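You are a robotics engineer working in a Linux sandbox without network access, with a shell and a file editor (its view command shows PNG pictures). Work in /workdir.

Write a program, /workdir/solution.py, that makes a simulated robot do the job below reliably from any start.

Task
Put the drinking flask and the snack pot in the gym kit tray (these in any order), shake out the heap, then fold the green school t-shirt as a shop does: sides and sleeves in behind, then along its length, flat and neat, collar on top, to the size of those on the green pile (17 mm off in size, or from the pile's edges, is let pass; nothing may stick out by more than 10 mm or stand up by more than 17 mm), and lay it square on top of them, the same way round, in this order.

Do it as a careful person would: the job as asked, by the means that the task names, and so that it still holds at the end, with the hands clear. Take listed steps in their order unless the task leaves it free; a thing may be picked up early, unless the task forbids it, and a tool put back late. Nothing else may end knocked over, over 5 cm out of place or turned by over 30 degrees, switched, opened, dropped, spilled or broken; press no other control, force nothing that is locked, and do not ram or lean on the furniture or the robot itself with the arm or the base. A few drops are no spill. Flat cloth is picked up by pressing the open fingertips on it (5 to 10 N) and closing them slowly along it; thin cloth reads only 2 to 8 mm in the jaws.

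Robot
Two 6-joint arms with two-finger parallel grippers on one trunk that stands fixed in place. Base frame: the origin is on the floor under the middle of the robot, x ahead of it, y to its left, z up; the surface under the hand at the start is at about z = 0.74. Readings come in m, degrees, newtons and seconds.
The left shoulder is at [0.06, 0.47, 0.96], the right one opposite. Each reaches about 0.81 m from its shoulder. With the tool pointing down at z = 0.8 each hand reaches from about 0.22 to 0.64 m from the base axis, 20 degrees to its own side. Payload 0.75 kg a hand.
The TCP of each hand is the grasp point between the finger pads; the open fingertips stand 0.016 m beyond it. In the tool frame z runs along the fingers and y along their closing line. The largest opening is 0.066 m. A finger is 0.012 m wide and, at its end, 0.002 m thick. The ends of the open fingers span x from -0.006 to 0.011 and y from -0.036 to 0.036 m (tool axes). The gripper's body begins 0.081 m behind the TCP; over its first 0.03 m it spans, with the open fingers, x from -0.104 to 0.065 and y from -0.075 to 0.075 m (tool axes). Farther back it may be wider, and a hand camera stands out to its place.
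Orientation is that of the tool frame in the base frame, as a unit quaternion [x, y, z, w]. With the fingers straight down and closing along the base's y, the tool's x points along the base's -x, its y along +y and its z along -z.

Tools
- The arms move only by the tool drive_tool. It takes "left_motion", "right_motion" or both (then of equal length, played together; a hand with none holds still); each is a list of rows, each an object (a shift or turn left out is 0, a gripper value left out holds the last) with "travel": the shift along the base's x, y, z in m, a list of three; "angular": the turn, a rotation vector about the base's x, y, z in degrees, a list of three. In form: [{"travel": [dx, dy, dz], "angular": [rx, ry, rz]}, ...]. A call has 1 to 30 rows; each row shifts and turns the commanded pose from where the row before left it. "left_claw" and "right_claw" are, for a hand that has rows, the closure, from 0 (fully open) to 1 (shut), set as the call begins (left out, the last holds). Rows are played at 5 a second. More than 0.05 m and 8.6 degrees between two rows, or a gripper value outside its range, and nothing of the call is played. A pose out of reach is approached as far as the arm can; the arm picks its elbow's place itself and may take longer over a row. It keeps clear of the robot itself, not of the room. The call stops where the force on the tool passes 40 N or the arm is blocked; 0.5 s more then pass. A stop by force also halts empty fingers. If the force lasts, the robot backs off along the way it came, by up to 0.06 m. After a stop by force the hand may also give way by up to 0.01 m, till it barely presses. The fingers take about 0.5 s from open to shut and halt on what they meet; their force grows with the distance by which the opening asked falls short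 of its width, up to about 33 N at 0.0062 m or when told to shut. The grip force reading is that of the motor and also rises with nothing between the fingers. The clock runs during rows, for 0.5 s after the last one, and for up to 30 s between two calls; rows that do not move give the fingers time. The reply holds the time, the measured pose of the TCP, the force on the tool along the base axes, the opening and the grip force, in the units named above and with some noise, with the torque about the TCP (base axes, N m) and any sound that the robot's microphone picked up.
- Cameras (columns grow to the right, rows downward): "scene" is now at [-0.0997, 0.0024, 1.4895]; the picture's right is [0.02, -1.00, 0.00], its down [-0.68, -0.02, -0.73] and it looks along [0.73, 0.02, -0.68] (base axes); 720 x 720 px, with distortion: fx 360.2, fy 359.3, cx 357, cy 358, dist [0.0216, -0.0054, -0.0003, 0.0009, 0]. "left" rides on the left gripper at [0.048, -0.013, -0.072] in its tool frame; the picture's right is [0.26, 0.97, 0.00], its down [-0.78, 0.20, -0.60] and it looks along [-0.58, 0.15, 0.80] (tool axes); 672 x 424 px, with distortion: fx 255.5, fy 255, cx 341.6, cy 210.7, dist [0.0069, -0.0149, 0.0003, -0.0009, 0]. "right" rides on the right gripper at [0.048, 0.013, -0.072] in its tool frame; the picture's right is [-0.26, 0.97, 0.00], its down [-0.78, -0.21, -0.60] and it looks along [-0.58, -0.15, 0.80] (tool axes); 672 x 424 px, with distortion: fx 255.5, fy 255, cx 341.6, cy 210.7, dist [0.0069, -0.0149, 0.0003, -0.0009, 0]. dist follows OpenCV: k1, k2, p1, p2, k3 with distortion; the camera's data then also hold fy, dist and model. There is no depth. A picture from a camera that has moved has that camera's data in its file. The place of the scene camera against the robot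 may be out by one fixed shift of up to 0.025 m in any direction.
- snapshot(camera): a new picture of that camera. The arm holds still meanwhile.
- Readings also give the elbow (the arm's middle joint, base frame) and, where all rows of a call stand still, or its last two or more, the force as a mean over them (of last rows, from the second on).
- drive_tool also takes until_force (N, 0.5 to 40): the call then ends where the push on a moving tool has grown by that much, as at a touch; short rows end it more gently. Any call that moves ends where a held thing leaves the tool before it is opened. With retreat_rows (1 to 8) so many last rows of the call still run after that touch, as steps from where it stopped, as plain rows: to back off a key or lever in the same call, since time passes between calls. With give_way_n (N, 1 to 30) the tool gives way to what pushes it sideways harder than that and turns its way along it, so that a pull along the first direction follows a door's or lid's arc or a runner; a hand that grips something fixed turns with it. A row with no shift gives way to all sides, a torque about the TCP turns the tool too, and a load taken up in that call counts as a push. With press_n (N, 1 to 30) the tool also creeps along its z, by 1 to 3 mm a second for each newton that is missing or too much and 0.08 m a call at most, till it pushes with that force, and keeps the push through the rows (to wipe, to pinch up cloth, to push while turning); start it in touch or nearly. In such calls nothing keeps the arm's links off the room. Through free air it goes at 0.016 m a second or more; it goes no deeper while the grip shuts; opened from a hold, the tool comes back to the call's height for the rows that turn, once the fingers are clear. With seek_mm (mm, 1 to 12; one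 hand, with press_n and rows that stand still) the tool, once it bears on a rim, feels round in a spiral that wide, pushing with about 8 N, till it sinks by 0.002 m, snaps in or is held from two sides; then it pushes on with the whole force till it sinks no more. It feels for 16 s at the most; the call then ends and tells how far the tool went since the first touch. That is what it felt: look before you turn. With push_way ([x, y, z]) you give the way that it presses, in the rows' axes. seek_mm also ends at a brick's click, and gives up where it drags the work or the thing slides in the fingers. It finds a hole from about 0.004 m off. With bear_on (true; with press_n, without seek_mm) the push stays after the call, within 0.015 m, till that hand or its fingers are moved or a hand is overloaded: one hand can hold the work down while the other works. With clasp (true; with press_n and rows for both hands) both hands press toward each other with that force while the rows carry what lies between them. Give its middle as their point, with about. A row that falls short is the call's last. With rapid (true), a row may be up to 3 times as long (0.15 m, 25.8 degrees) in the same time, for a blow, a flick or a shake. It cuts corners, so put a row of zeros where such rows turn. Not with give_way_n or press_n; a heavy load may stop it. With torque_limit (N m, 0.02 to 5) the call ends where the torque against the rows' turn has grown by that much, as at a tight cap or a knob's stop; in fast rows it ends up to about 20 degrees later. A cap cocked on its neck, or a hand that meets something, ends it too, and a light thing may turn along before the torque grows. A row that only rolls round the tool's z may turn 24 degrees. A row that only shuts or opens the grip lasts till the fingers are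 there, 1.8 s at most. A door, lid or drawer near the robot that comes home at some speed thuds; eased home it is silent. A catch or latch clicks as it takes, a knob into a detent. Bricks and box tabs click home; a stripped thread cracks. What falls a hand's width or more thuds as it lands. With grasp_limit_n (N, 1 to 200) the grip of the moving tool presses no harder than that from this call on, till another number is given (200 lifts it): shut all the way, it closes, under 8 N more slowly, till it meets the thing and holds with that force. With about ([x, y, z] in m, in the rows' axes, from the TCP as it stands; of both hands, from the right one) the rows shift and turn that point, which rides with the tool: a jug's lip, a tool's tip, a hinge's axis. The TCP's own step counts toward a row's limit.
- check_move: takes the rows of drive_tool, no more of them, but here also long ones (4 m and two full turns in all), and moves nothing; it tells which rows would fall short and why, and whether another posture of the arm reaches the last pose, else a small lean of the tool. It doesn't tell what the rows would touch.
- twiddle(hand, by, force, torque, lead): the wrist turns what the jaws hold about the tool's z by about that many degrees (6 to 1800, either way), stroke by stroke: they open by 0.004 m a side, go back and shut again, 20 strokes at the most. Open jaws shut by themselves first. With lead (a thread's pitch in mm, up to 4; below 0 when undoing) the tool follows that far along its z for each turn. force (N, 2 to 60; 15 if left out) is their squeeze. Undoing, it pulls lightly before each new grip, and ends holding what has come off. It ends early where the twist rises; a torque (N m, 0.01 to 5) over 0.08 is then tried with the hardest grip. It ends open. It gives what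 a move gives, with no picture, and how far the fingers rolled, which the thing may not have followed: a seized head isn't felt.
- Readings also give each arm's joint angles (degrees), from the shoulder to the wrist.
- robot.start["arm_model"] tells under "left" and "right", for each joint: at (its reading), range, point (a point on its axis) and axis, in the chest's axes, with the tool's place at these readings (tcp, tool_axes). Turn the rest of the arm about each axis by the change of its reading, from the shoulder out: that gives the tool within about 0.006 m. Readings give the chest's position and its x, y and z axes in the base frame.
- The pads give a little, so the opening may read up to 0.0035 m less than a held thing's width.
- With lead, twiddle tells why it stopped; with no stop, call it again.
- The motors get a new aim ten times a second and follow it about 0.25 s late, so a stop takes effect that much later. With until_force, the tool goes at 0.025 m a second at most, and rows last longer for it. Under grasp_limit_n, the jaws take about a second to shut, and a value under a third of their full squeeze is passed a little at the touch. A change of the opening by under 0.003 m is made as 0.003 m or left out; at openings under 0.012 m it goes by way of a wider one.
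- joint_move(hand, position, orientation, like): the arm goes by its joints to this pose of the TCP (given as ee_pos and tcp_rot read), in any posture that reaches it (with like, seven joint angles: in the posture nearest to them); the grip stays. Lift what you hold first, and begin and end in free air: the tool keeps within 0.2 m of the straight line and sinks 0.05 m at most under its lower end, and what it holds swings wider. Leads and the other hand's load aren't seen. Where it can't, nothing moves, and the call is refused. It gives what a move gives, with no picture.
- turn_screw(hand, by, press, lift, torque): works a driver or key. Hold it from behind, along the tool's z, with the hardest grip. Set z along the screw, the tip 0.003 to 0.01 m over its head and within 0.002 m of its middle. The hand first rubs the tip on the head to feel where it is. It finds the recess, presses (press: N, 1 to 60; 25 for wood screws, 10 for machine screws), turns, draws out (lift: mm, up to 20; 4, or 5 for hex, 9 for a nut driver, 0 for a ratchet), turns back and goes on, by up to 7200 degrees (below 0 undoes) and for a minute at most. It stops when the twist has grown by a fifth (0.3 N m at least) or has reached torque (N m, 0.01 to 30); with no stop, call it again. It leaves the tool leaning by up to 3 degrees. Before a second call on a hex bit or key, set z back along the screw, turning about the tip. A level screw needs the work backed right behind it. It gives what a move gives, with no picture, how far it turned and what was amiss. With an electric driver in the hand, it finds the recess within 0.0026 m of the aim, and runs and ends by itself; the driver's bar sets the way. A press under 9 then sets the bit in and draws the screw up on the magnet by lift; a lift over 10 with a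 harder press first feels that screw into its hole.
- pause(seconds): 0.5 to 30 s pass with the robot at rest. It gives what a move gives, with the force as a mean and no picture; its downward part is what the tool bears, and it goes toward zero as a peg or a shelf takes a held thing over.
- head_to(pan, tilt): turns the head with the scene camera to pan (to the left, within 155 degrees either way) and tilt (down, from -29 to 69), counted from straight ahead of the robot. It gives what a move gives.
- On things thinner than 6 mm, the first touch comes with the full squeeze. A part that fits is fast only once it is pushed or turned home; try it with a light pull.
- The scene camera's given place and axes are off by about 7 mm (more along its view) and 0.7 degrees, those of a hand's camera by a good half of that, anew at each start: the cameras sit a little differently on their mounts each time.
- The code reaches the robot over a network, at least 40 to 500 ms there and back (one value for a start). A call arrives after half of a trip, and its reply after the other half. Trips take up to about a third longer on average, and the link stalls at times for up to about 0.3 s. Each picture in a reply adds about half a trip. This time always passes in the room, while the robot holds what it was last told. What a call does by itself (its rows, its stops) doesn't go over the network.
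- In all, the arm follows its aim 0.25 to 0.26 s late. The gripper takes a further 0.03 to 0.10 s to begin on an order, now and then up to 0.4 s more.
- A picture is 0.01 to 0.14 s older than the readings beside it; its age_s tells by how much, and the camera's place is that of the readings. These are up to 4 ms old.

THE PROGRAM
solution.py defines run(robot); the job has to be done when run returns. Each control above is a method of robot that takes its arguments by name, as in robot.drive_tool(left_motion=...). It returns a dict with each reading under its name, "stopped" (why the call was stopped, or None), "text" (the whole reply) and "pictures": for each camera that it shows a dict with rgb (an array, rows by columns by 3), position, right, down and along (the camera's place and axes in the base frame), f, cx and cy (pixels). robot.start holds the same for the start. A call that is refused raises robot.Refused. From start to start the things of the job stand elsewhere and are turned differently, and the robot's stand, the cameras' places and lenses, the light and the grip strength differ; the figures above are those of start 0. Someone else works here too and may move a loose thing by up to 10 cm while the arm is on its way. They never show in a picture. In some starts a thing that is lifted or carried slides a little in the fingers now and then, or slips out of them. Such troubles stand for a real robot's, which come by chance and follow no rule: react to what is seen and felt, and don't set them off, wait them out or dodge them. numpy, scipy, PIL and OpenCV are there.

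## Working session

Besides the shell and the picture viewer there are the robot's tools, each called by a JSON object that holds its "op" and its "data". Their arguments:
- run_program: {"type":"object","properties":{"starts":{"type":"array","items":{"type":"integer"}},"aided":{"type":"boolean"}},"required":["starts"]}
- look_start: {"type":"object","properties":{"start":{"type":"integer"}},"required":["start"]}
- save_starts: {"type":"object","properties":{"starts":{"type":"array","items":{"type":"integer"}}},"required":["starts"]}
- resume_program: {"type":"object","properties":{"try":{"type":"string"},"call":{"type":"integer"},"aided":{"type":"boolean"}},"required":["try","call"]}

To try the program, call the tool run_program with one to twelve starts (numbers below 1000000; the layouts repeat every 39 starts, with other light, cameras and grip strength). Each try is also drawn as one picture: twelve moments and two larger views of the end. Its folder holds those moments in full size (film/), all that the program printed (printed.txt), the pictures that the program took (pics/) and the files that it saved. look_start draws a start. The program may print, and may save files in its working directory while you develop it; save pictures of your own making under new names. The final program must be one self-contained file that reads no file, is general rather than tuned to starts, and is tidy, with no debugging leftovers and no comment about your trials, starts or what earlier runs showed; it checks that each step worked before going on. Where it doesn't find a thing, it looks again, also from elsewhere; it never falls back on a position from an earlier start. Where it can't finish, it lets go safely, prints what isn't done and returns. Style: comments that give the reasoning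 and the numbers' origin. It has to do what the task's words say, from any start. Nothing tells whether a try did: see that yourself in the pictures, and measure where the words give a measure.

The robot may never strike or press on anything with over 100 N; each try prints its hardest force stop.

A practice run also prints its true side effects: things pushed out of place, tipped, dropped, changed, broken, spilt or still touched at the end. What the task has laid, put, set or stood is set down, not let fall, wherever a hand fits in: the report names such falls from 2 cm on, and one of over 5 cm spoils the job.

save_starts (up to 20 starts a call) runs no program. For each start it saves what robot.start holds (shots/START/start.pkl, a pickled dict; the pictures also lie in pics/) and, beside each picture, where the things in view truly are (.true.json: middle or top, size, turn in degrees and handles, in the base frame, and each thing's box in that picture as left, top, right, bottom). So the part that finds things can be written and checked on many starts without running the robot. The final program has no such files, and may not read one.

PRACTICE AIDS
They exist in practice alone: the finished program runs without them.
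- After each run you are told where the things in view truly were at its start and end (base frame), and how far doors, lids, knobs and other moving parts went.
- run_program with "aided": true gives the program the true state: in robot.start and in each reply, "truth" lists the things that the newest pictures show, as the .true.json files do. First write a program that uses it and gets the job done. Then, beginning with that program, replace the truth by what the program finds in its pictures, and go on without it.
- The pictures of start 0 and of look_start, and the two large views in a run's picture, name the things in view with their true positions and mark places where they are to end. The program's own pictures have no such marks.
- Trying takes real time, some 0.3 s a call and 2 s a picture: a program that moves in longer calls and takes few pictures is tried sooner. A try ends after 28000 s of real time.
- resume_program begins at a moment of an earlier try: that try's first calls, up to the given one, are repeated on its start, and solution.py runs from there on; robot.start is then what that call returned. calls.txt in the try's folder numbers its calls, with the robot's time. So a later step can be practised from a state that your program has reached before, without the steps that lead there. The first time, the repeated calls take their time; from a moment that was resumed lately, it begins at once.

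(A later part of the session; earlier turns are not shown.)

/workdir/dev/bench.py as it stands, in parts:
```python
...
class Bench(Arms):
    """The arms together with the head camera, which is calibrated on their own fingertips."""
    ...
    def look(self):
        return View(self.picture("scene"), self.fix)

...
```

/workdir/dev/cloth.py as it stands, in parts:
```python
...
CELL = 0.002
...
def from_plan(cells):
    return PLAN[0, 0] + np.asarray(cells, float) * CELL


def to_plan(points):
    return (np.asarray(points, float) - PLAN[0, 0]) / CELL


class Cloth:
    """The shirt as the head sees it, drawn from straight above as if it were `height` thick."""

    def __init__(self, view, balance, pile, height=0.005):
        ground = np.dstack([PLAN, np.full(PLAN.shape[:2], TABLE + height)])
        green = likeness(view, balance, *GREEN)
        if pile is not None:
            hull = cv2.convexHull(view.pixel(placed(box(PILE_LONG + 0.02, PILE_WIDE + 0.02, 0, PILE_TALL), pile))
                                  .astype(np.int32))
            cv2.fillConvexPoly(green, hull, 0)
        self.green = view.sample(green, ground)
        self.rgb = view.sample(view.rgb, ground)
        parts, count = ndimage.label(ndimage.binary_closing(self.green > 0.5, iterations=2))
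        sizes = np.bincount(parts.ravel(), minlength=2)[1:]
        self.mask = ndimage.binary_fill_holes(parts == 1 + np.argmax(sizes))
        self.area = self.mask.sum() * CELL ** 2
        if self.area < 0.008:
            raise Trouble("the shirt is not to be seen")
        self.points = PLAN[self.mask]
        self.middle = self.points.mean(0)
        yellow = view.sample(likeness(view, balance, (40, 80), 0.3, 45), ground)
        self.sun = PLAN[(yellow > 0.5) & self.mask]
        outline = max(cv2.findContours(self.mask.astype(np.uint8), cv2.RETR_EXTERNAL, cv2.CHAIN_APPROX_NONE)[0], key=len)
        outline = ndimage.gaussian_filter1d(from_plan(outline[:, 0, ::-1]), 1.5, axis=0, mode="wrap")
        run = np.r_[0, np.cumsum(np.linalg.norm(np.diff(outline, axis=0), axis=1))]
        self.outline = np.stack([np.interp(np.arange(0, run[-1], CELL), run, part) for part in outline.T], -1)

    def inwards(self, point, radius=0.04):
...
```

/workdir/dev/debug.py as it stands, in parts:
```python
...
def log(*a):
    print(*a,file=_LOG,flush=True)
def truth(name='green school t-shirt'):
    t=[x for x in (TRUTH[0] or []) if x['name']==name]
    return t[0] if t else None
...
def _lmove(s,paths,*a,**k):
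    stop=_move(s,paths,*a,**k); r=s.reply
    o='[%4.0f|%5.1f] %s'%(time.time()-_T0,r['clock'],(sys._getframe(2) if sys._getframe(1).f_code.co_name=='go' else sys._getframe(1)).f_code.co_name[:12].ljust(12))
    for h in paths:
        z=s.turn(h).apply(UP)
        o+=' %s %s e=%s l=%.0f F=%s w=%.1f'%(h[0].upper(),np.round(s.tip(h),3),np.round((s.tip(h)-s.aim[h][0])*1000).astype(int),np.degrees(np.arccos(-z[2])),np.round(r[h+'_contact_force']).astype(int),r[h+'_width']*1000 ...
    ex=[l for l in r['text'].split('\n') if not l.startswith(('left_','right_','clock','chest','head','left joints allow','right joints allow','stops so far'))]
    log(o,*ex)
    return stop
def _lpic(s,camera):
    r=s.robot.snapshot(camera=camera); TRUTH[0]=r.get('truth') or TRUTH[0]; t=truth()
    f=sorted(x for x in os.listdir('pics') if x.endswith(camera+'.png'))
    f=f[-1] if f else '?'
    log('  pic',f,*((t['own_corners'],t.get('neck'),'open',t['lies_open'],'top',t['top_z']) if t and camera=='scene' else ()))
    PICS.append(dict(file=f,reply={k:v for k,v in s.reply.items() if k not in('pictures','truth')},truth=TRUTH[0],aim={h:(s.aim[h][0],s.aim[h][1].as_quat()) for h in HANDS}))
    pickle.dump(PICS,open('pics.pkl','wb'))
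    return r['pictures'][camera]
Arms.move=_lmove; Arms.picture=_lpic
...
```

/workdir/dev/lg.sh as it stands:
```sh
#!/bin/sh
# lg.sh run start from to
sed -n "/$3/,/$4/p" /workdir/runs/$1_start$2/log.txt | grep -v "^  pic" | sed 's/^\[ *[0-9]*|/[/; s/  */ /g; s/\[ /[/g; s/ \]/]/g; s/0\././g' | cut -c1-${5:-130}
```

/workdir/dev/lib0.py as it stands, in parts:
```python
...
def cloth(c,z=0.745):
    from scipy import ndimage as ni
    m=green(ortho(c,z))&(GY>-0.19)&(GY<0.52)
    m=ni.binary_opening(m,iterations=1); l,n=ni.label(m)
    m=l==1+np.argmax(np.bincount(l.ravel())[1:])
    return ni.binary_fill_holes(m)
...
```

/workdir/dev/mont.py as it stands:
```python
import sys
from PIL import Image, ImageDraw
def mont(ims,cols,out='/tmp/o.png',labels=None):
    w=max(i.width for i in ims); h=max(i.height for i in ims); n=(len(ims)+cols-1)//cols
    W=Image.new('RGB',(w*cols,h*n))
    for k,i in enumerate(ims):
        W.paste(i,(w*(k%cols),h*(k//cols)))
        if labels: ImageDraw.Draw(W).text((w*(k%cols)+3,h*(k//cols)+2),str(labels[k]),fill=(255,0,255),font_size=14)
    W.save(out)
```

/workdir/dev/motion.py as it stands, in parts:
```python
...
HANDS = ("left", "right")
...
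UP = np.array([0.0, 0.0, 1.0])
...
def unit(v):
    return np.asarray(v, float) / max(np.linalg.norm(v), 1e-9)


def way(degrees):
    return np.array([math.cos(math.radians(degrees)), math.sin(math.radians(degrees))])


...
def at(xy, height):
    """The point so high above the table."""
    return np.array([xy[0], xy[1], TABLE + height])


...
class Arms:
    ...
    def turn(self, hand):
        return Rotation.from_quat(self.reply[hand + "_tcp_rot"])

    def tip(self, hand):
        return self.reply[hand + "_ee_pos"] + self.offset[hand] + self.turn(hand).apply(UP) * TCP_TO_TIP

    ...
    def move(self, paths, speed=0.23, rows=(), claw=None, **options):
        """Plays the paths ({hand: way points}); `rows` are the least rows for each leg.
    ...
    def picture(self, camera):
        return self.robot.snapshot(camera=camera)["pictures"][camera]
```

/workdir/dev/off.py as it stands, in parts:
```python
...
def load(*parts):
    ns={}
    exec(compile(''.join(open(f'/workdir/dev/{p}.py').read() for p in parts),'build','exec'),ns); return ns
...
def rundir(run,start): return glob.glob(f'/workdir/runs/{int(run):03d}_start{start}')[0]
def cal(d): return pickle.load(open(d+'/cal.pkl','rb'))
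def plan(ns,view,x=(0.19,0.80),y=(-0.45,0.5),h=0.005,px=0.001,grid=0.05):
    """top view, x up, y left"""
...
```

View /tmp/o.png

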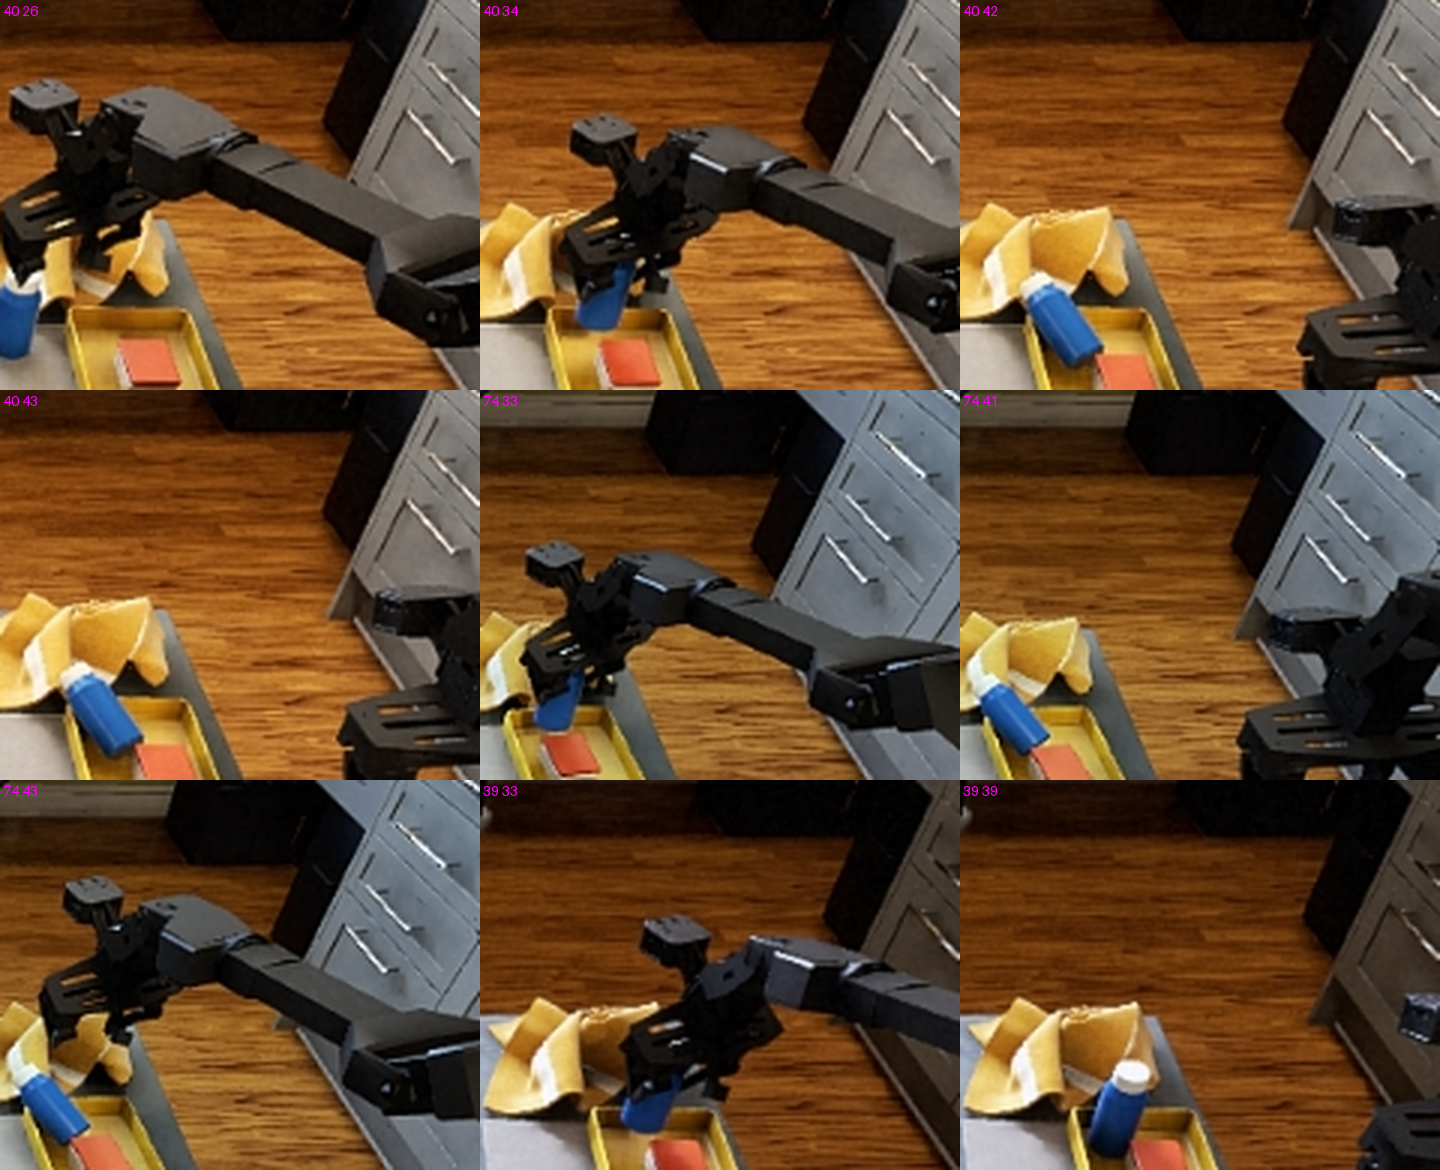

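```bash
cd /workdir; for s in 39 42 43 58 74; do echo == $s; dev/lg.sh 012 $s "hand sees" "PILE" 120 | awk '/locate flask/{f++} f>=1' | grep -E "take|set_down|stow|flask|hand sees" | head -13 | tail -11; done; python3 - <<'E'
import pickle
for s in (39,40,42,43,58,74):
    P=pickle.load(open(f'/workdir/runs/012_start{s}/pics.pkl','rb'))
    T=[p['truth'] for p in P if p['truth']]
    f=lambda T,n:[t['centre'] for t in T if t['name']==n]
    print(s,f(T[1],'drinking flask'),f(T[-1],'drinking flask'),f(T[1],'gym kit tray'),f(T[-1],'gym kit tray'))
E
```

```text
== 39
 locate flask [.667 -.246 .058] q=.53 err [-2. .]
[29.6] take R [.655 -.251 .826] e=[-8 -5 -6] l=21 F=[-15 -6 0] w=66.0
 hand sees [4.3 3.] lateral 1.3
[31.3] take R [.673 -.244 .778] e=[-7 -6 -5] l=21 F=[-17 -7 4] w=66.0
[32.8] take R [.674 -.243 .778] e=[-6 -5 -5] l=21 F=[-18 -8 2] w=42.3
[34.1] set_down R [.667 -.245 .818] e=[-7 -2 -21] l=20 F=[18 7 -4] w=42.3
[35.9] set_down R [.656 -.344 .826] e=[-6 -2 -19] l=20 F=[20 3 -4] w=42.3
[38.0] set_down R [.666 -.342 .781] e=[-2 -3 3] l=22 F=[2 1 5] w=42.3
[39.9] set_down R [.666 -.341 .781] e=[-2 -2 3] l=22 F=[-2 0 1] w=56.3
[41.3] stow R [.631 -.353 .885] e=[-7 0 -22] l=20 F=[1 1 -5] w=56.3
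 locate flask [.677 -.348 -16.346] q=.43 err [15. -1.]
== 42
 locate flask [.648 -.24 .999] q=.49 err [-1. -.]
[28.2] take R [.635 -.245 .827] e=[-6 -1 -5] l=21 F=[-12 -4 2] w=65.5
 hand sees [5.4 6.4] lateral 4.0
[29.9] take R [.654 -.235 .778] e=[-4 -2 -5] l=21 F=[-13 -5 2] w=65.5
[31.4] take R [.656 -.233 .778] e=[-2 0 -5] l=22 F=[2 1 2] w=43.1
[32.5] set_down R [.649 -.236 .813] e=[-8 -3 -28] l=20 F=[2 1 -6] w=43.1
[34.3] set_down R [.644 -.338 .832] e=[-4 0 -19] l=20 F=[17 4 -3] w=43.1
[36.4] set_down R [.651 -.336 .782] e=[0 1 3] l=22 F=[2 0 5] w=43.1
[37.3] set_down R [.651 -.337 .779] e=[-1 0 0] l=22 F=[-2 -2 3] w=56.1
[38.7] stow R [.618 -.347 .885] e=[-5 1 -22] l=20 F=[2 0 -4] w=56.1
 locate flask [.66 -.345 14.359] q=.39 err [12. -2.]
== 43
 locate flask [.646 -.209 2.938] q=.43 err [-. 1.]
[31.5] take R [.633 -.216 .83] e=[-5 -3 -2] l=21 F=[-13 -5 2] w=66.0
 hand sees [2.9 4.1] lateral 2.6
[33.2] take R [.65 -.205 .78] e=[-5 -3 -3] l=21 F=[-14 -7 2] w=66.0
[35.0] take R [.652 -.204 .781] e=[-4 -3 -2] l=22 F=[-7 -4 1] w=42.5
[36.2] set_down R [.644 -.207 .817] e=[-8 -3 -26] l=20 F=[6 2 -6] w=42.5
[38.0] set_down R [.642 -.306 .834] e=[-5 -2 -18] l=20 F=[17 3 -4] w=42.5
[4.1] set_down R [.651 -.304 .785] e=[-2 -1 3] l=22 F=[2 2 6] w=42.5
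[41.6] set_down R [.651 -.303 .785] e=[-2 -1 3] l=22 F=[7 2 0] w=56.4
[43.0] stow R [.618 -.316 .887] e=[-6 1 -20] l=20 F=[4 1 -6] w=56.4
 locate flask [.658 -.307 -3.484] q=.30 err [12. 1.]
== 58
 locate flask [.646 -.212 4.026] q=.57 err [-3. -2.]
[33.7] take R [.631 -.218 .829] e=[-6 0 -3] l=21 F=[-13 -6 2] w=66.0
 hand sees [-2.1 6.3] lateral 6.6
[36.0] take R [.649 -.205 .779] e=[-5 -2 -4] l=21 F=[-14 -7 3] w=66.0
[37.6] take R [.651 -.204 .779] e=[-4 -2 -5] l=21 F=[-17 -7 1] w=41.8
[39.0] set_down R [.642 -.207 .816] e=[-8 -2 -25] l=20 F=[6 2 -6] w=41.8
[41.0] set_down R [.641 -.308 .829] e=[-6 -2 -19] l=20 F=[18 5 -4] w=41.8
[43.5] set_down R [.65 -.306 .782] e=[-2 -2 3] l=22 F=[3 1 5] w=41.8
[44.5] set_down R [.648 -.304 .779] e=[-4 -1 0] l=22 F=[-2 0 4] w=55.8
[46.1] stow R [.616 -.315 .89] e=[-5 2 -17] l=20 F=[1 1 -6] w=55.8
 locate flask [.664 -.321 -2.889] q=.30 err [11. -4.]
== 74
 hand sees [6.1 1.2] lateral -1.3
[31.0] take R [.66 -.208 .781] e=[-4 -1 -3] l=22 F=[-18 -7 3] w=65.9
[32.5] take R [.661 -.208 .781] e=[-3 -1 -2] l=22 F=[-19 -7 2] w=42.4
[33.7] set_down R [.655 -.21 .816] e=[-6 -2 -27] l=20 F=[3 1 -6] w=42.4
[35.5] set_down R [.654 -.312 .833] e=[-5 -2 -20] l=20 F=[20 4 -4] w=42.4
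[37.7] set_down R [.664 -.306 .789] e=[0 1 7] l=23 F=[2 0 6] w=42.2
[38.7] set_down R [.665 -.306 .788] e=[1 1 10] l=23 F=[2 0 9] w=42.2
[39.7] set_down R [.667 -.305 .788] e=[2 1 13] l=23 F=[-1 -1 12] w=42.2
[4.7] set_down R [.664 -.307 .779] e=[0 -1 5] l=22 F=[-3 -1 5] w=56.0
[42.2] stow R [.633 -.319 .886] e=[-3 2 -21] l=20 F=[2 0 -5] w=56.0
 locate flask [.719 -.295 -17.8] q=.18 err [54. -2.]
39 [[0.669, -0.246, 0.797]] [[0.662, -0.347, 0.801]] [[0.62, -0.371, 0.761]] [[0.62, -0.371, 0.761]]
40 [[0.671, -0.233, 0.797]] [[0.668, -0.321, 0.786]] [[0.625, -0.359, 0.761]] [[0.625, -0.358, 0.761]]
42 [[0.649, -0.24, 0.797]] [[0.648, -0.343, 0.801]] [[0.609, -0.368, 0.761]] [[0.609, -0.37, 0.761]]
43 [[0.646, -0.21, 0.797]] [[0.646, -0.308, 0.801]] [[0.614, -0.34, 0.761]] [[0.614, -0.34, 0.761]]
58 [[0.649, -0.21, 0.797]] [[0.653, -0.317, 0.801]] [[0.616, -0.34, 0.761]] [[0.616, -0.34, 0.761]]
74 [[0.65, -0.21, 0.797]] [[0.663, -0.296, 0.789]] [[0.618, -0.34, 0.761]] [[0.618, -0.34, 0.761]]
```

```bash
cd /workdir; python3 - <<'E'
import pickle,numpy as np
from scipy.spatial.transform import Rotation as R
for s in (39,40,42,43,58,74):
    P=pickle.load(open(f'/workdir/runs/012_start{s}/pics.pkl','rb'))
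    for p in P:
        r=p['reply']
        if 0.038<r['right_width']<0.046 and p['truth'] and 'scene' in p['file']:
            t=[t for t in p['truth'] if t['name']=='drinking flask']
            if t: print(s,p['file'],np.round((np.array(t[0]['centre'])-r['right_ee_pos'])*1000),t[0])
            break
E
python3 - <<'E'
import sys; sys.path.insert(0,'/workdir/dev')
from off import *
ims=[];L=[]
for s in (39,40,42,43,58,74):
    d=rundir(12,s)
    P=pickle.load(open(d+'/pics.pkl','rb'))
    for p in P:
        r=p['reply']
        if 0.038<r['right_width']<0.046 and 'scene' in p['file']:
            b=[t for t in p['truth'] if t['name']=='drinking flask']
            ims.append(Image.open(d+'/pics/'+p['file']).crop((425,290,505,370)).resize((400,400),Image.BICUBIC)); L.append(f'{s}');break
mont(ims,3,'/tmp/o.png',L)
E
```

```text
39 033_scene.png [ 1. -3.  5.] {'name': 'drinking flask', 'centre': [0.652, -0.349, 0.846], 'size': [0.044, 0.044, 0.103], 'yaw': -93.0, 'tilt': 2, 'foot_top_z': [0.794, 0.898]}
40 034_scene.png [-5. -2.  4.] {'name': 'drinking flask', 'centre': [0.652, -0.332, 0.853], 'size': [0.044, 0.044, 0.103], 'yaw': -92.0, 'tilt': 2, 'foot_top_z': [0.801, 0.905]}
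42 033_scene.png [ 1. -4.  5.] {'name': 'drinking flask', 'centre': [0.639, -0.344, 0.852], 'size': [0.044, 0.044, 0.103], 'yaw': -89.0, 'tilt': 1, 'foot_top_z': [0.8, 0.904]}
43 035_scene.png [0. 0. 1.] {'name': 'drinking flask', 'centre': [0.637, -0.311, 0.85], 'size': [0.044, 0.044, 0.103], 'yaw': -85.0, 'tilt': 1, 'foot_top_z': [0.798, 0.903]}
58 033_scene.png [ 13. -11.   6.] {'name': 'drinking flask', 'centre': [0.646, -0.324, 0.851], 'size': [0.044, 0.044, 0.103], 'yaw': -87.0, 'tilt': 11, 'foot_top_z': [0.795, 0.908]}
74 033_scene.png [-4.  1.  1.] {'name': 'drinking flask', 'centre': [0.644, -0.313, 0.849], 'size': [0.044, 0.044, 0.103], 'yaw': -86.0, 'tilt': 2, 'foot_top_z': [0.797, 0.901]}
```

View /tmp/o.png

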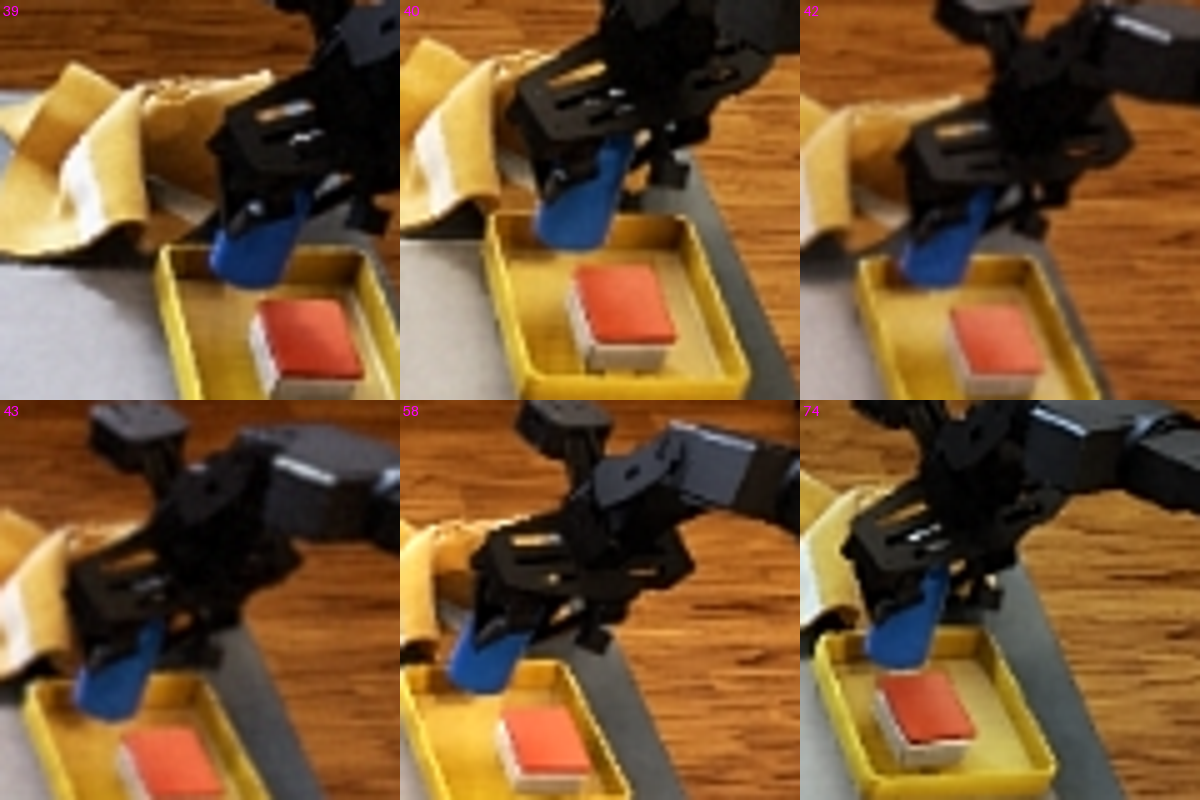

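```bash
cd /workdir; cat dev/build.sh; sed -n 30,44p runs/012_start40/calls.txt | cut -c1-150; cat >> dev/debug.py <<'E'
def resumed(robot,run_dir,call):
    """dev: a Bench in the state of an earlier run's picture call"""
    b=Bench(robot); d='/workdir/runs/'+run_dir
    b.fix,b.offset,b.balance,b.hand_balance=pickle.load(open(d+'/cal.pkl','rb'))[:4]
    pickle.dump((b.fix,b.offset,b.balance,b.hand_balance),open('cal.pkl','wb'))
    p=[p for p in pickle.load(open(d+'/pics.pkl','rb')) if int(p['file'][:3])==call][0]
    for h in HANDS:
        b.aim[h]=(p['aim'][h][0],Rotation.from_quat(p['aim'][h][1])); b.wish[h]=Rotation.from_quat(p['wish'][h]) if 'wish' in p else b.aim[h][1]
    return b
E
sed -i "s/for h in HANDS}))$/for h in HANDS},wish={h:s.wish[h].as_quat() for h in HANDS}))/" dev/debug.py; grep -n "PICS.append" dev/debug.py
cat > dev/e9.py <<'E'

@guarded
def run(robot):
    b=resumed(robot,'012_start40',34); h='right'
    def show(t):
        b.look(); f=truth('drinking flask'); log(t,f and (f['centre'],f['tilt'],f['foot_top_z']))
    p=np.array([.670,-.327,.780])
    b.move({h:[(np.r_[p[:2],b.aim[h][0][2]],None),(p,None)]},speed=.08); show('down')
    for k in (1,2):
        b.move({h:[(None,None),(p-UP*.0037*k,None)]},speed=.08); show('press')
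    b.move({h:[(None,None)]},claw=1-(.043+.013)/.066); show('open'); b.picture('right')
    back=b.tip(h)-b.turn(h).apply(UP)*0.08; a=b.aim[h][0]
    for k in (.3,.6,1):
        b.move({h:[(a+(back-a)*k,None)]}); show('back')
E
dev/build.sh motion camera things bench stow cloth handle debug e9
```

```text
#!/bin/sh
# usage: build.sh part part ...
cd /workdir; : > solution.py
for p in "$@"; do cat dev/$p.py >> solution.py; done
python3 -m py_compile solution.py && rm -rf __pycache__
30 45.9 s snapshot
31 48.4 s drive_tool
32 49.6 s drive_tool
33 50.9 s drive_tool
34 52.1 s drive_tool
35 53.8 s drive_tool
36 56.8 s drive_tool
37 57.1 s snapshot
38 58.1 s snapshot
39 61.4 s drive_tool
40 62.9 s drive_tool
41 64.9 s drive_tool
42 67.2 s drive_tool
43 70.9 s drive_tool
44 73.5 s drive_tool
27:    PICS.append(dict(file=f,reply={k:v for k,v in s.reply.items() if k not in('pictures','truth')},truth=TRUTH[0],aim={h:(s.aim[h][0],s.aim[h][1].as_quat()) for h in HANDS},wish={h:s.wish[h].as_quat() for h in HANDS}))
```

{"op": "resume_program", "data": {"try": "012_start40", "call": 34, "aided": true}}

```text
start 40: the program ran to its end; ended at 66 s after 15 calls; force stops 1, the hardest at 40 N; side effects: none; picture: runs/013_start40/film.png
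truly, at the start (base frame, m): drinking flask middle [0.671, -0.233, 0.797], turned -92.0 degrees; gym tray top [0.625, -0.359, 0.75], turned -92.0 degrees; snack pot middle [0.583, -0.231, 0.762], turned -92.0 degrees; green school t-shirt middle [0.46, 0.163, 0.774], its own corners (two of the hem, then the upper outer ends) [[0.467, 0.207, 0.741], [0.487, 0.157, 0.742], [0.469, 0.048, 0.741], [0.402, 0.203, 0.741]], the middle of its top edge [0.459, 0.133, 0.796], 18% lying open; folded green t-shirt middle [0.389, -0.305, 0.777], turned -90.0 degrees
truly, at the end (base frame, m): drinking flask middle [0.675, -0.321, 0.783], turned -73.0 degrees; gym tray top [0.636, -0.354, 0.75], turned -91.0 degrees; snack pot middle [0.596, -0.371, 0.766], turned -91.0 degrees; green school t-shirt middle [0.46, 0.163, 0.774], its own corners (two of the hem, then the upper outer ends) [[0.467, 0.207, 0.741], [0.487, 0.157, 0.742], [0.469, 0.048, 0.741], [0.402, 0.203, 0.741]], the middle of its top edge [0.459, 0.133, 0.796], 18% lying open; gym kit tray middle [0.636, -0.354, 0.761], turned -91.0 degrees; pile board middle [0.489, -0.303, 0.743], turned -92.0 degrees; striped face towel middle [0.817, -0.338, 0.764], its own corners [[0.881, -0.231, 0.743], [0.812, -0.385, 0.742], [0.855, -0.449, 0.743], [0.73, -0.204, 0.746]], 28% lying open; folded green t-shirt middle [0.389, -0.305, 0.777], turned -90.0 degrees; folded green t-shirt middle [0.399, -0.302, 0.756], turned -93.0 degrees
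```

```bash
cd /workdir; python3 - <<'E'
s=open('dev/debug.py').read()
i=s.index('def resumed')
s=s[:i]+'''def resumed(robot,run_dir):
    """dev: a Bench in the state of an earlier run at this moment"""
    d='/workdir/runs/'+run_dir; now=robot.start['clock']; log('resume at',now,sorted(robot.start)[:4])
    b=Bench(robot)
    b.fix,b.offset,b.balance,b.hand_balance=pickle.load(open(d+'/cal.pkl','rb'))[:4]
    pickle.dump((b.fix,b.offset,b.balance,b.hand_balance),open('cal.pkl','wb'))
    if os.path.exists(d+'/states.pkl'): S=pickle.load(open(d+'/states.pkl','rb'))
    else: S=[dict(p,clock=p['reply']['clock']) for p in pickle.load(open(d+'/pics.pkl','rb'))]
    p=[p for p in S if p['clock']<=now+0.05][-1]
    for h in HANDS:
        b.aim[h]=(p['aim'][h][0],Rotation.from_quat(p['aim'][h][1])); b.wish[h]=Rotation.from_quat(p['wish'][h]) if 'wish' in p else b.aim[h][1]
    STATES.append(p)
    return b
STATES=[]
def _state(s):
    STATES.append(dict(clock=s.reply['clock'],aim={h:(s.aim[h][0],s.aim[h][1].as_quat()) for h in HANDS},wish={h:s.wish[h].as_quat() for h in HANDS}))
    pickle.dump(STATES,open('states.pkl','wb'))
'''
s=s.replace("    log(o,*ex)\n","    log(o,*ex); _state(s)\n")
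s=s.replace("    pickle.dump(PICS,open('pics.pkl','wb'))\n","    pickle.dump(PICS,open('pics.pkl','wb')); _state(s)\n")
open('dev/debug.py','w').write(s)
E
sed -i "s/'012_start40',34/'012_start40'/" dev/e9.py; dev/build.sh motion camera things bench stow cloth handle debug e9; cat runs/013_start40/log.txt | cut -c1-100 | head -5; tail -3 runs/013_start40/calls.txt
```

```text
[  87| 54.2] run          R [ 0.689 -0.331  0.758] e=[0 0 0] l=27 F=[6 2 0] w=56.0 stopped in row 6 
  pic 045_scene.png [[0.467, 0.207, 0.741], [0.487, 0.157, 0.742], [0.469, 0.048, 0.741], [0.402, 0.
down ([0.679, -0.322, 0.783], 75, [0.74, 0.826])
[  94| 56.3] run          R [ 0.664 -0.329  0.764] e=[ -6  -2 -12] l=25 F=[17  4 -5] w=56.3
  pic 047_scene.png [[0.467, 0.207, 0.741], [0.487, 0.157, 0.742], [0.469, 0.048, 0.741], [0.402, 0.
47 63.9 s snapshot
48 65.1 s drive_tool
49 65.5 s snapshot
```

{"op": "resume_program", "data": {"try": "012_start40", "call": 30, "aided": true}}

```text
start 40: the program ran to its end; ended at 60 s after 15 calls; force stops 0; side effects: none; picture: runs/014_start40/film.png
truly, at the start (base frame, m): drinking flask middle [0.671, -0.233, 0.797], turned -92.0 degrees; gym tray top [0.625, -0.359, 0.75], turned -92.0 degrees; snack pot middle [0.583, -0.231, 0.762], turned -92.0 degrees; green school t-shirt middle [0.46, 0.163, 0.774], its own corners (two of the hem, then the upper outer ends) [[0.467, 0.207, 0.741], [0.487, 0.157, 0.742], [0.469, 0.048, 0.741], [0.402, 0.203, 0.741]], the middle of its top edge [0.459, 0.133, 0.796], 18% lying open; folded green t-shirt middle [0.389, -0.305, 0.777], turned -90.0 degrees
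truly, at the end (base frame, m): drinking flask middle [0.673, -0.319, 0.788], turned -78.0 degrees; gym tray top [0.625, -0.358, 0.75], turned -92.0 degrees; snack pot middle [0.587, -0.373, 0.766], turned -92.0 degrees; green school t-shirt middle [0.46, 0.163, 0.774], its own corners (two of the hem, then the upper outer ends) [[0.467, 0.207, 0.741], [0.487, 0.157, 0.742], [0.469, 0.048, 0.741], [0.402, 0.203, 0.741]], the middle of its top edge [0.459, 0.133, 0.796], 18% lying open; gym kit tray middle [0.625, -0.358, 0.761], turned -92.0 degrees; pile board middle [0.489, -0.303, 0.743], turned -92.0 degrees; striped face towel middle [0.817, -0.339, 0.764], its own corners [[0.881, -0.231, 0.743], [0.812, -0.385, 0.742], [0.855, -0.449, 0.743], [0.73, -0.205, 0.746]], 28% lying open; folded green t-shirt middle [0.389, -0.305, 0.777], turned -90.0 degrees; folded green t-shirt middle [0.399, -0.302, 0.756], turned -93.0 degrees
```

```bash
cd /workdir; grep -v "pic " runs/014_start40/log.txt | cut -c1-140
```

```text
resume at 45.9 ['arm_model', 'chest axes', 'chest position', 'clock']
[ 124| 48.2] run          R [ 0.67  -0.326  0.786] e=[0 1 6] l=24 F=[2 0 9] w=42.3
down ([0.669, -0.322, 0.803], 32, [0.743, 0.863])
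[ 132| 50.0] run          R [ 0.671 -0.326  0.786] e=[1 1 9] l=24 F=[-2  0 10] w=42.3
press ([0.67, -0.322, 0.803], 32, [0.744, 0.863])
[ 138| 51.8] run          R [ 0.672 -0.325  0.786] e=[ 2  2 13] l=24 F=[-2 -1 13] w=42.3
press ([0.671, -0.322, 0.803], 32, [0.744, 0.863])
[ 146| 53.6] run          R [ 0.671 -0.328  0.779] e=[ 1 -1  7] l=24 F=[2 0 6] w=56.0
open ([0.673, -0.319, 0.788], 69, [0.74, 0.835])
[ 157| 55.8] run          R [ 0.655 -0.332  0.782] e=[ -6  -2 -15] l=22 F=[15  2 -6] w=56.3
back ([0.673, -0.319, 0.788], 69, [0.74, 0.835])
[ 162| 57.4] run          R [ 0.648 -0.334  0.805] e=[ -4   0 -16] l=22 F=[15  4 -5] w=56.3
back ([0.673, -0.319, 0.788], 69, [0.74, 0.835])
[ 167| 59.0] run          R [ 0.636 -0.337  0.836] e=[ -4   1 -17] l=22 F=[14  4 -3] w=56.3
back ([0.673, -0.319, 0.788], 69, [0.74, 0.835])
```

```bash
cd /workdir; nproc; python3 - <<'E'
import re,glob
for d in sorted(glob.glob('runs/012_*')):
    L=[l for l in open(d+'/log.txt') if l.startswith('[')]
    t=[(float(re.match(r'\[ *(\d+)\| *([\d.]+)',l)[1]),float(re.match(r'\[ *(\d+)\| *([\d.]+)',l)[2])) for l in L]
    for i,l in enumerate(L):
        if 'pinch' in l and i+1<len(L) and 'pinch' not in L[i+1]:
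            g=lambda l:' '.join(re.findall(r'([\d.]+)\] e=\[.*?(-?\d+)\] l=(\d+) F=\[.*?(-?\d+)\] w=([\d.]+)',l)[0])
            print(d[-2:],'dt',[round(t[k][1]-t[k-1][1],1) for k in range(i-3,i+1)],'real',[round(t[k][0]-t[k-1][0]) for k in range(i-3,i+1)],'|',g(L[i-1]),'|',g(l))
E
grep -h "open" runs/012_start{39,42,43,58}/log.txt | sed 's/.*pic \([0-9]*\).*open \([0-9.]*\).*/\1:\2/' | uniq -f0 | tr '\n' ' '
```

```text
2
39 dt [4.7, 1.2, 1.8, 1.4] real [16, 29, 80, 49] | 0.743 3 1 11 41.8 | 0.742 2 1 12 3.0
39 dt [3.9, 1.0, 1.8, 1.8] real [103, 26, 75, 59] | 0.745 -7 25 9 42.0 | 0.746 -7 25 12 2.0
39 dt [3.4, 1.0, 1.8, 5.6] real [68, 16, 33, 95] | 0.748 1 25 10 41.8 | 0.747 0 25 10 3.2
39 dt [4.9, 1.2, 1.8, 5.7] real [8, 7, 20, 56] | 0.744 -2 1 10 41.8 | 0.744 -2 1 12 5.5
40 dt [4.6, 1.5, 2.0, 2.3] real [25, 67, 67, 92] | 0.739 3 1 14 42.7 | 0.738 2 1 16 3.2
40 dt [3.7, 1.2, 2.1, 5.9] real [35, 21, 52, 130] | 0.743 -5 12 10 41.6 | 0.742 -5 13 9 6.3
003:0.21 005:0.21 008:0.21 010:0.21 018:0.21 025:0.21 033:0.21 039:0.21 040:0.21 051:0.34 061:0.65 073:0.13 075:0.48 077:0.46 080:0.47 091:0.14 093:0.5 095:0.5 098:0.5 003:0.18 005:0.18 008:0.18 010:0.18 018:0.18 025:0.18 033:0.18 039:0.18 040:0.18 051:0.3 061:0.69 073:0.1 075:0.52 077:0.49 081:0.5 091:0.13 093:0.55 095:0.51 098:0.52 003:0.2 005:0.2 008:0.2 010:0.2 018:0.2 025:0.2 027:0.2 035:0.2 041:0.2 042:0.2 053:0.38 064:0.69 076:0.18 078:0.56 080:0.57 083:0.57 093:0.14 095:0.46 097:0.45 100:0.43 003:0.2 005:0.2 008:0.2 010:0.2 018:0.2 025:0.2 033:0.2 039:0.2 040:0.2 051:0.42 062:0.7 074:0.17 076:0.56 078:0.58 081:0.58 091:0.15 093:0.46 095:0.44 099:0.45 Traceback (most recent call last):
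  File "<stdin>", line 8, in <module>
  File "<stdin>", line 7, in <lambda>
IndexError: list index out of range
```

```bash
cd /workdir; cat > /tmp/t/a2.py <<'E'
import sys; sys.path.insert(0,'/workdir/dev')
from off import *
ns=load('motion','camera','things','bench','cloth')
ims=[];L=[]
for s,n in ((39,61),(42,61),(43,64),(58,62),(39,98),(42,81)):
    d=rundir(12,s); fix=cal(d)[0]
    v=ns['View'](picture(f'{d}/pics/{n:03d}_scene.png'),fix)
    im,dr,to=plan(ns,v,x=(0.19,0.66),y=(-0.2,0.46),px=0.0011)
    p=[p for p in pickle.load(open(d+'/pics.pkl','rb')) if p['file'].startswith('%03d'%n)][0]
    t=[t for t in p['truth'] if t['name']=='green school t-shirt'][0]
    for k,c in enumerate(t['own_corners']+[t['neck']]):
        u,w=to(c); dr.ellipse((u-3,w-3,u+3,w+3),outline=(255,255,255)); dr.text((u+4,w),'HHSSN'[k]+str(k),fill=(255,255,255))
    ims.append(im);L.append(f'{s} {n}')
print(t)
mont(ims,2,'/tmp/o.png',L)
E
python3 /tmp/t/a2.py
```

```text
{'name': 'green school t-shirt', 'centre': [0.344, 0.096, 0.75], 'corners': [[0.247, 0.315, 0.742], [0.259, -0.052, 0.752], [0.481, -0.029, 0.748], [0.432, 0.312, 0.742]], 'top_z': 0.786, 'own_corners': [[0.321, 0.256, 0.746], [0.432, 0.312, 0.742], [0.449, -0.016, 0.741], [0.421, -0.018, 0.774]], 'lies_open': 0.5, 'neck': [0.288, 0.005, 0.741]}
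```

View /tmp/o.png

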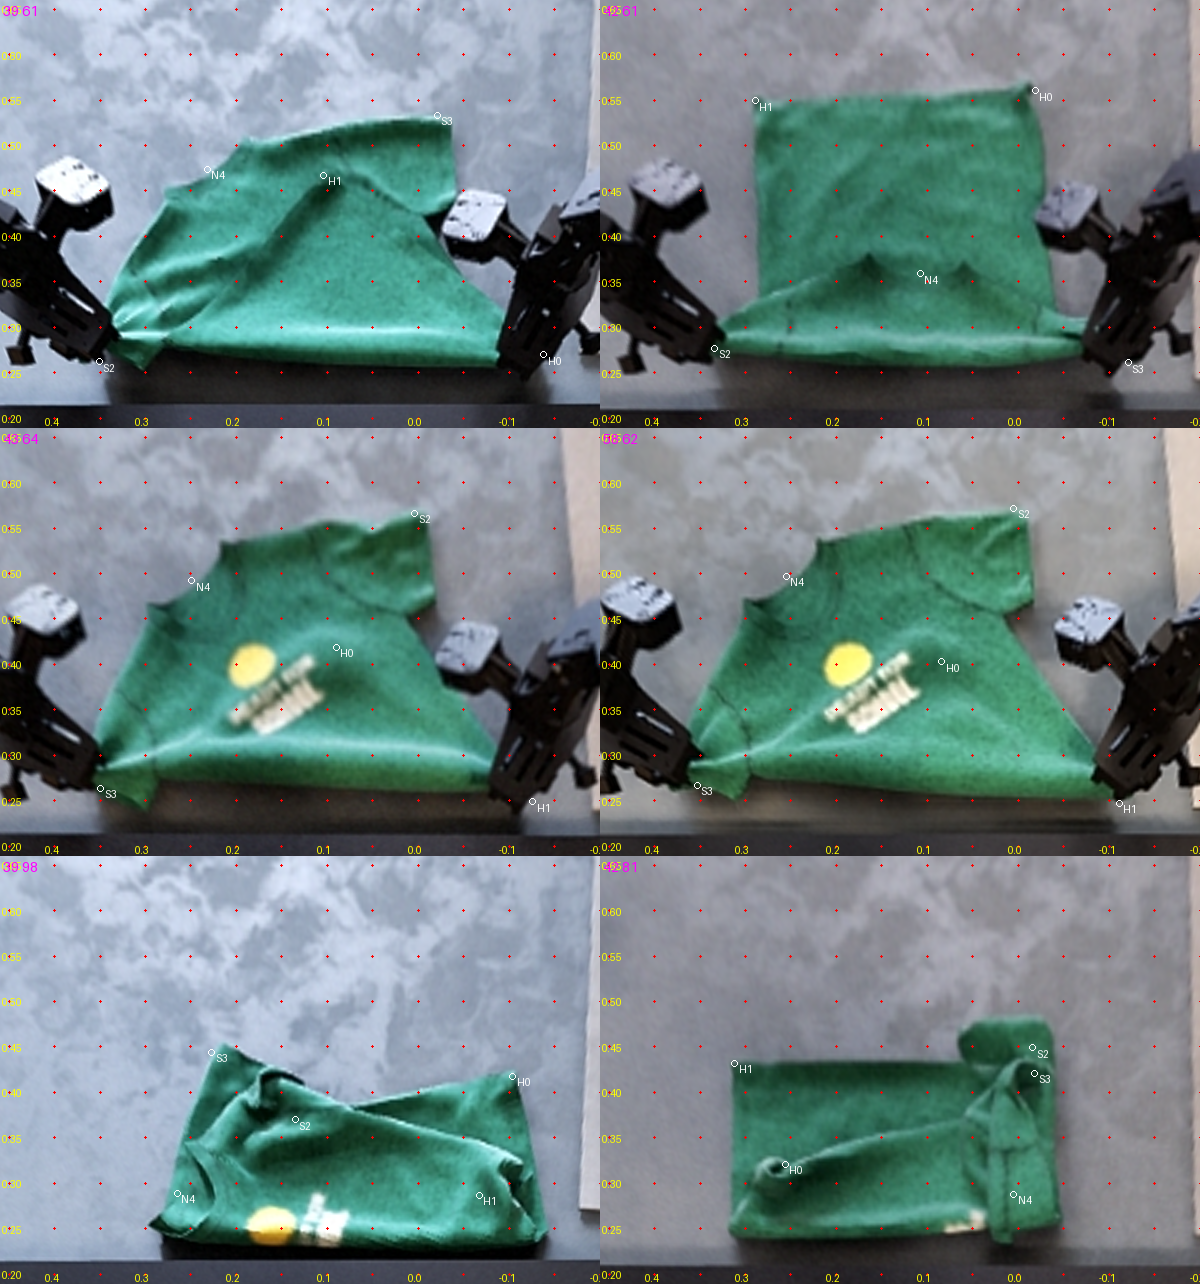

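```bash
cd /workdir; python3 - <<'E'
s=open('dev/cloth.py').read()
s=s.replace('''class Cloth:''','''def resampled(ring, step):
    """Evenly spaced points round a closed outline."""
    ring = np.vstack([ring, ring[:1]])
    run = np.r_[0, np.cumsum(np.linalg.norm(np.diff(ring, axis=0), axis=1))]
    return np.stack([np.interp(np.arange(0, run[-1], step), run, part) for part in ring.T], -1)


# The flat shirt, measured in the head's picture: (up from the hem, to the left of the middle line).
# Hem corner, armpit, the sleeve's two corners, shoulder and the neck's point.
HALF = np.array([(0, 0.154), (0.24, 0.158), (0.232, 0.198), (0.322, 0.255), (0.376, 0.147), (0.42, 0.051)])
EDGE = resampled(np.vstack([HALF, (0.40, 0), HALF[::-1] * (1, -1)]), 0.004)
# The corners that it is handled by, each with a point 3 cm in along the corner's bisector.
CORNERS = {(name, side): np.array([tip, tip + 0.03 * way(inwards)]) * (1, side) for side in (1, -1)
           for name, tip, inwards in (("hem", HALF[0], -45), ("sleeve", HALF[3], -105))}


class Cloth:''')
s=s.replace('''        outline = ndimage.gaussian_filter1d(from_plan(outline[:, 0, ::-1]), 1.5, axis=0, mode="wrap")
        run = np.r_[0, np.cumsum(np.linalg.norm(np.diff(outline, axis=0), axis=1))]
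        self.outline = np.stack([np.interp(np.arange(0, run[-1], CELL), run, part) for part in outline.T], -1)
''','''        self.outline = resampled(ndimage.gaussian_filter1d(from_plan(outline[:, 0, ::-1]), 1.5, axis=0, mode="wrap"), CELL)
''')
s+='''
    def corner_near(self, tip, inner):
        """The outline's corner that is expected at `tip`, pointing away from `inner`; or None."""
        near = self.outline[np.linalg.norm(self.outline - tip, axis=1) < 0.05]
        return near[np.argmax(near @ (tip - inner))] if len(near) else None

    def corners_beyond(self, left, right):
        """Laid down from two grips, the shirt lies doubled along the line between them. The pair of
        points on its edge that best explains the far outline tells where its corners are.
        Returns those that are held or lie free, and the mean misfit."""
        span, across = np.linalg.norm(left - right), unit(left - right)
        axes = np.array([across, (across[1], -across[0])])
        bins = np.arange(0.07, span - 0.04, 0.01)

        def far_edge(points):
            edge = np.zeros(len(bins) + 1)
            np.maximum.at(edge, np.digitize(points[:, 0], bins), points[:, 1])
            return edge[1:-1]

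        def doubled(points, first, second):
            chord = unit(first - second)
            along, beside = (points - second) @ chord, np.abs((points - second) @ (chord[1], -chord[0]))
            return np.c_[along * span / np.linalg.norm(first - second), beside - 0.01]

        seen = far_edge((self.points - right) @ axes.T)
        grips = np.array([point + unit((0.22, 0) - point) * 0.018 for point in EDGE[::4]])
        misfit, first, second = min(
            ((np.minimum(np.abs(far_edge(doubled(EDGE, first, second)) - seen), 0.04).mean(), first, second)
             for first in grips[grips[:, 1] >= 0] for second in grips
             if span - 0.01 < np.linalg.norm(first - second) < span + 0.05), key=lambda fit: fit[0],
            default=(1.0, None, None))
        found = {}
        for key, pair in CORNERS.items() if misfit < 1 else ():
            tip, inner = right + doubled(pair, first, second) @ axes
            corner = self.corner_near(tip, inner)
            if min(np.linalg.norm(tip - grip) for grip in (left, right)) < 0.06:
                found[key] = tip
            elif corner is not None and np.linalg.norm(corner - tip) < 0.04 and (corner - right) @ axes[1] > 0.08:
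                found[key] = corner
        return found, misfit

    def flat_pose(self):
        """The middle of the hem and the bearing of the collar, for the shirt lying about collar away;
        and how far each point of EDGE then is outside the cloth."""
        outside = (ndimage.distance_transform_edt(~self.mask) - ndimage.distance_transform_edt(self.mask)) * CELL

        def gaps(pose):
            return ndimage.map_coordinates(outside, to_plan(on_shirt(pose, EDGE)).T, order=1, mode="nearest")

        fits = [optimize.least_squares(gaps, [*(self.middle - 0.22 * way(yaw)), yaw], loss="cauchy", f_scale=0.005,
                                       x_scale=(0.01, 0.01, 3), diff_step=1e-3) for yaw in (-20.1, 0.1, 20.1)]
        pose = min(fits, key=lambda fit: fit.cost).x
        return pose, gaps(pose)


def on_shirt(pose, points):
    """Where points of the flat shirt lie on the table."""
    return pose[:2] + np.asarray(points) @ np.array([way(pose[2]), way(pose[2] + 90)])
'''
open('dev/cloth.py','w').write(s)
E
cat > /tmp/t/a3.py <<'E'
import sys,time; sys.path.insert(0,'/workdir/dev')
from off import *
ns=load('motion','camera','things','bench','cloth')
for s,n in ((39,61),(42,61),(43,64),(58,62)):
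    d=rundir(12,s); fix,off,bal,hb=cal(d)
    v=ns['View'](picture(f'{d}/pics/{n:03d}_scene.png'),fix)
    p=[p for p in pickle.load(open(d+'/pics.pkl','rb')) if p['file'].startswith('%03d'%n)][0]
    t=[t for t in p['truth'] if t['name']=='green school t-shirt'][0]
    pile=ns['locate'](v,bal,'pile',(.38,-.31),.13)[0]
    c=ns['Cloth'](v,bal,pile); t0=time.time()
    f,m=c.corners_beyond(p['reply']['left_ee_pos'][:2],p['reply']['right_ee_pos'][:2])
    print(s,round(m,4),round(time.time()-t0,2),{k:np.round(x,3).tolist() for k,x in f.items()},[x[:2] for x in t['own_corners']])
E
python3 /tmp/t/a3.py; cat /tmp/t/dry.py dev/fake.py
```

```text
import sys; sys.path[:0]=['/workdir/dev','/workdir']; sys.dont_write_bytecode=True
import solution,fake,cam,pickle
from solution import *
def cal(s): s.balance=table_grey(s.look()); s.hand_balance=table_grey(View(s.picture('right')))
solution.Bench.calibrate=cal
F=fake.Fake(); b=Bench(F); b.calibrate(); b.park()
print(b.see_from_hand('right',ORANGE,at((.58,-.24),.04)))
b.see_from_hand=lambda h,c,a: a
for n in ('pot','flask'):
    p=b.find(n); t=b.find('tray'); take(b,'right',n,p); set_down(b,'right',n,p,t); b.park()
pinch(b,{'left':((.41,.24),-80)}); draw_out(b); pinch(b,{'right':((.45,-.06),100)}); lay_by_ends(b); let_go(b,['left'])
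pinch(b,{'left':((.53,-.02),140)}); lay_by_side(b,'right'); let_go(b,HANDS); b.park()
pinch(b,{'left':((.6,.17),170),'right':((.52,-.1),140)}); lay_by_side(b,'left'); let_go(b,HANDS)
pinch(b,{'left':((.53,.27),-140),'right':((.6,-.02),170)})
"""kinematic stand-in, to catch refusals and reach errors before spending simulator time"""
import numpy as np, pickle
from scipy.spatial.transform import Rotation as Ro
class Fake:
    class Refused(Exception): pass
    def __init__(s,start=0,pic=None):
        s.start=pickle.load(open(f'/workdir/shots/{start}/start.pkl','rb')); s.r=dict(s.start); s.pic=pic; s.n=0
    def _r(s): s.r=dict(s.r); s.r['text']=''; s.n+=1; return s.r
    def head_to(s,**k): return s._r()
    def pause(s,**k): return s._r()
    def snapshot(s,camera): return dict(pictures={camera:s.pic or s.start['pictures'][camera]})
    def drive_tool(s,**k):
        f=3 if k.get('rapid') else 1; s.r=dict(s.r)
        for h in ('left','right'):
            if h+'_motion' not in k: continue
            m=k[h+'_motion']; assert 1<=len(m)<=30
            p=np.array(s.r[h+'_ee_pos']); R=Ro.from_quat(s.r[h+'_tcp_rot'])
            for row in m:
                assert np.linalg.norm(row['travel'])<=0.05*f and np.linalg.norm(row['angular'])<=8.6*f,row
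                p=p+row['travel']; R=Ro.from_rotvec(row['angular'],degrees=True)*R
            s.r[h+'_ee_pos']=list(p); s.r[h+'_tcp_rot']=list(R.as_quat())
            if h+'_claw' in k: s.r[h+'_width']=max(0.066*(1-k[h+'_claw']),0.003)
        s.r['clock']+=len(m)*0.2+0.8
        return s._r()Traceback (most recent call last):
  File "/tmp/t/a3.py", line 11, in <module>
    f,m=c.corners_beyond(p['reply']['left_ee_pos'][:2],p['reply']['right_ee_pos'][:2])
        ~~~~~~~~~~~~~~~~^^^^^^^^^^^^^^^^^^^^^^^^^^^^^^^^^^^^^^^^^^^^^^^^^^^^^^^^^^^^^^
  File "build", line 571, in corners_beyond
TypeError: unsupported operand type(s) for -: 'list' and 'list'
```

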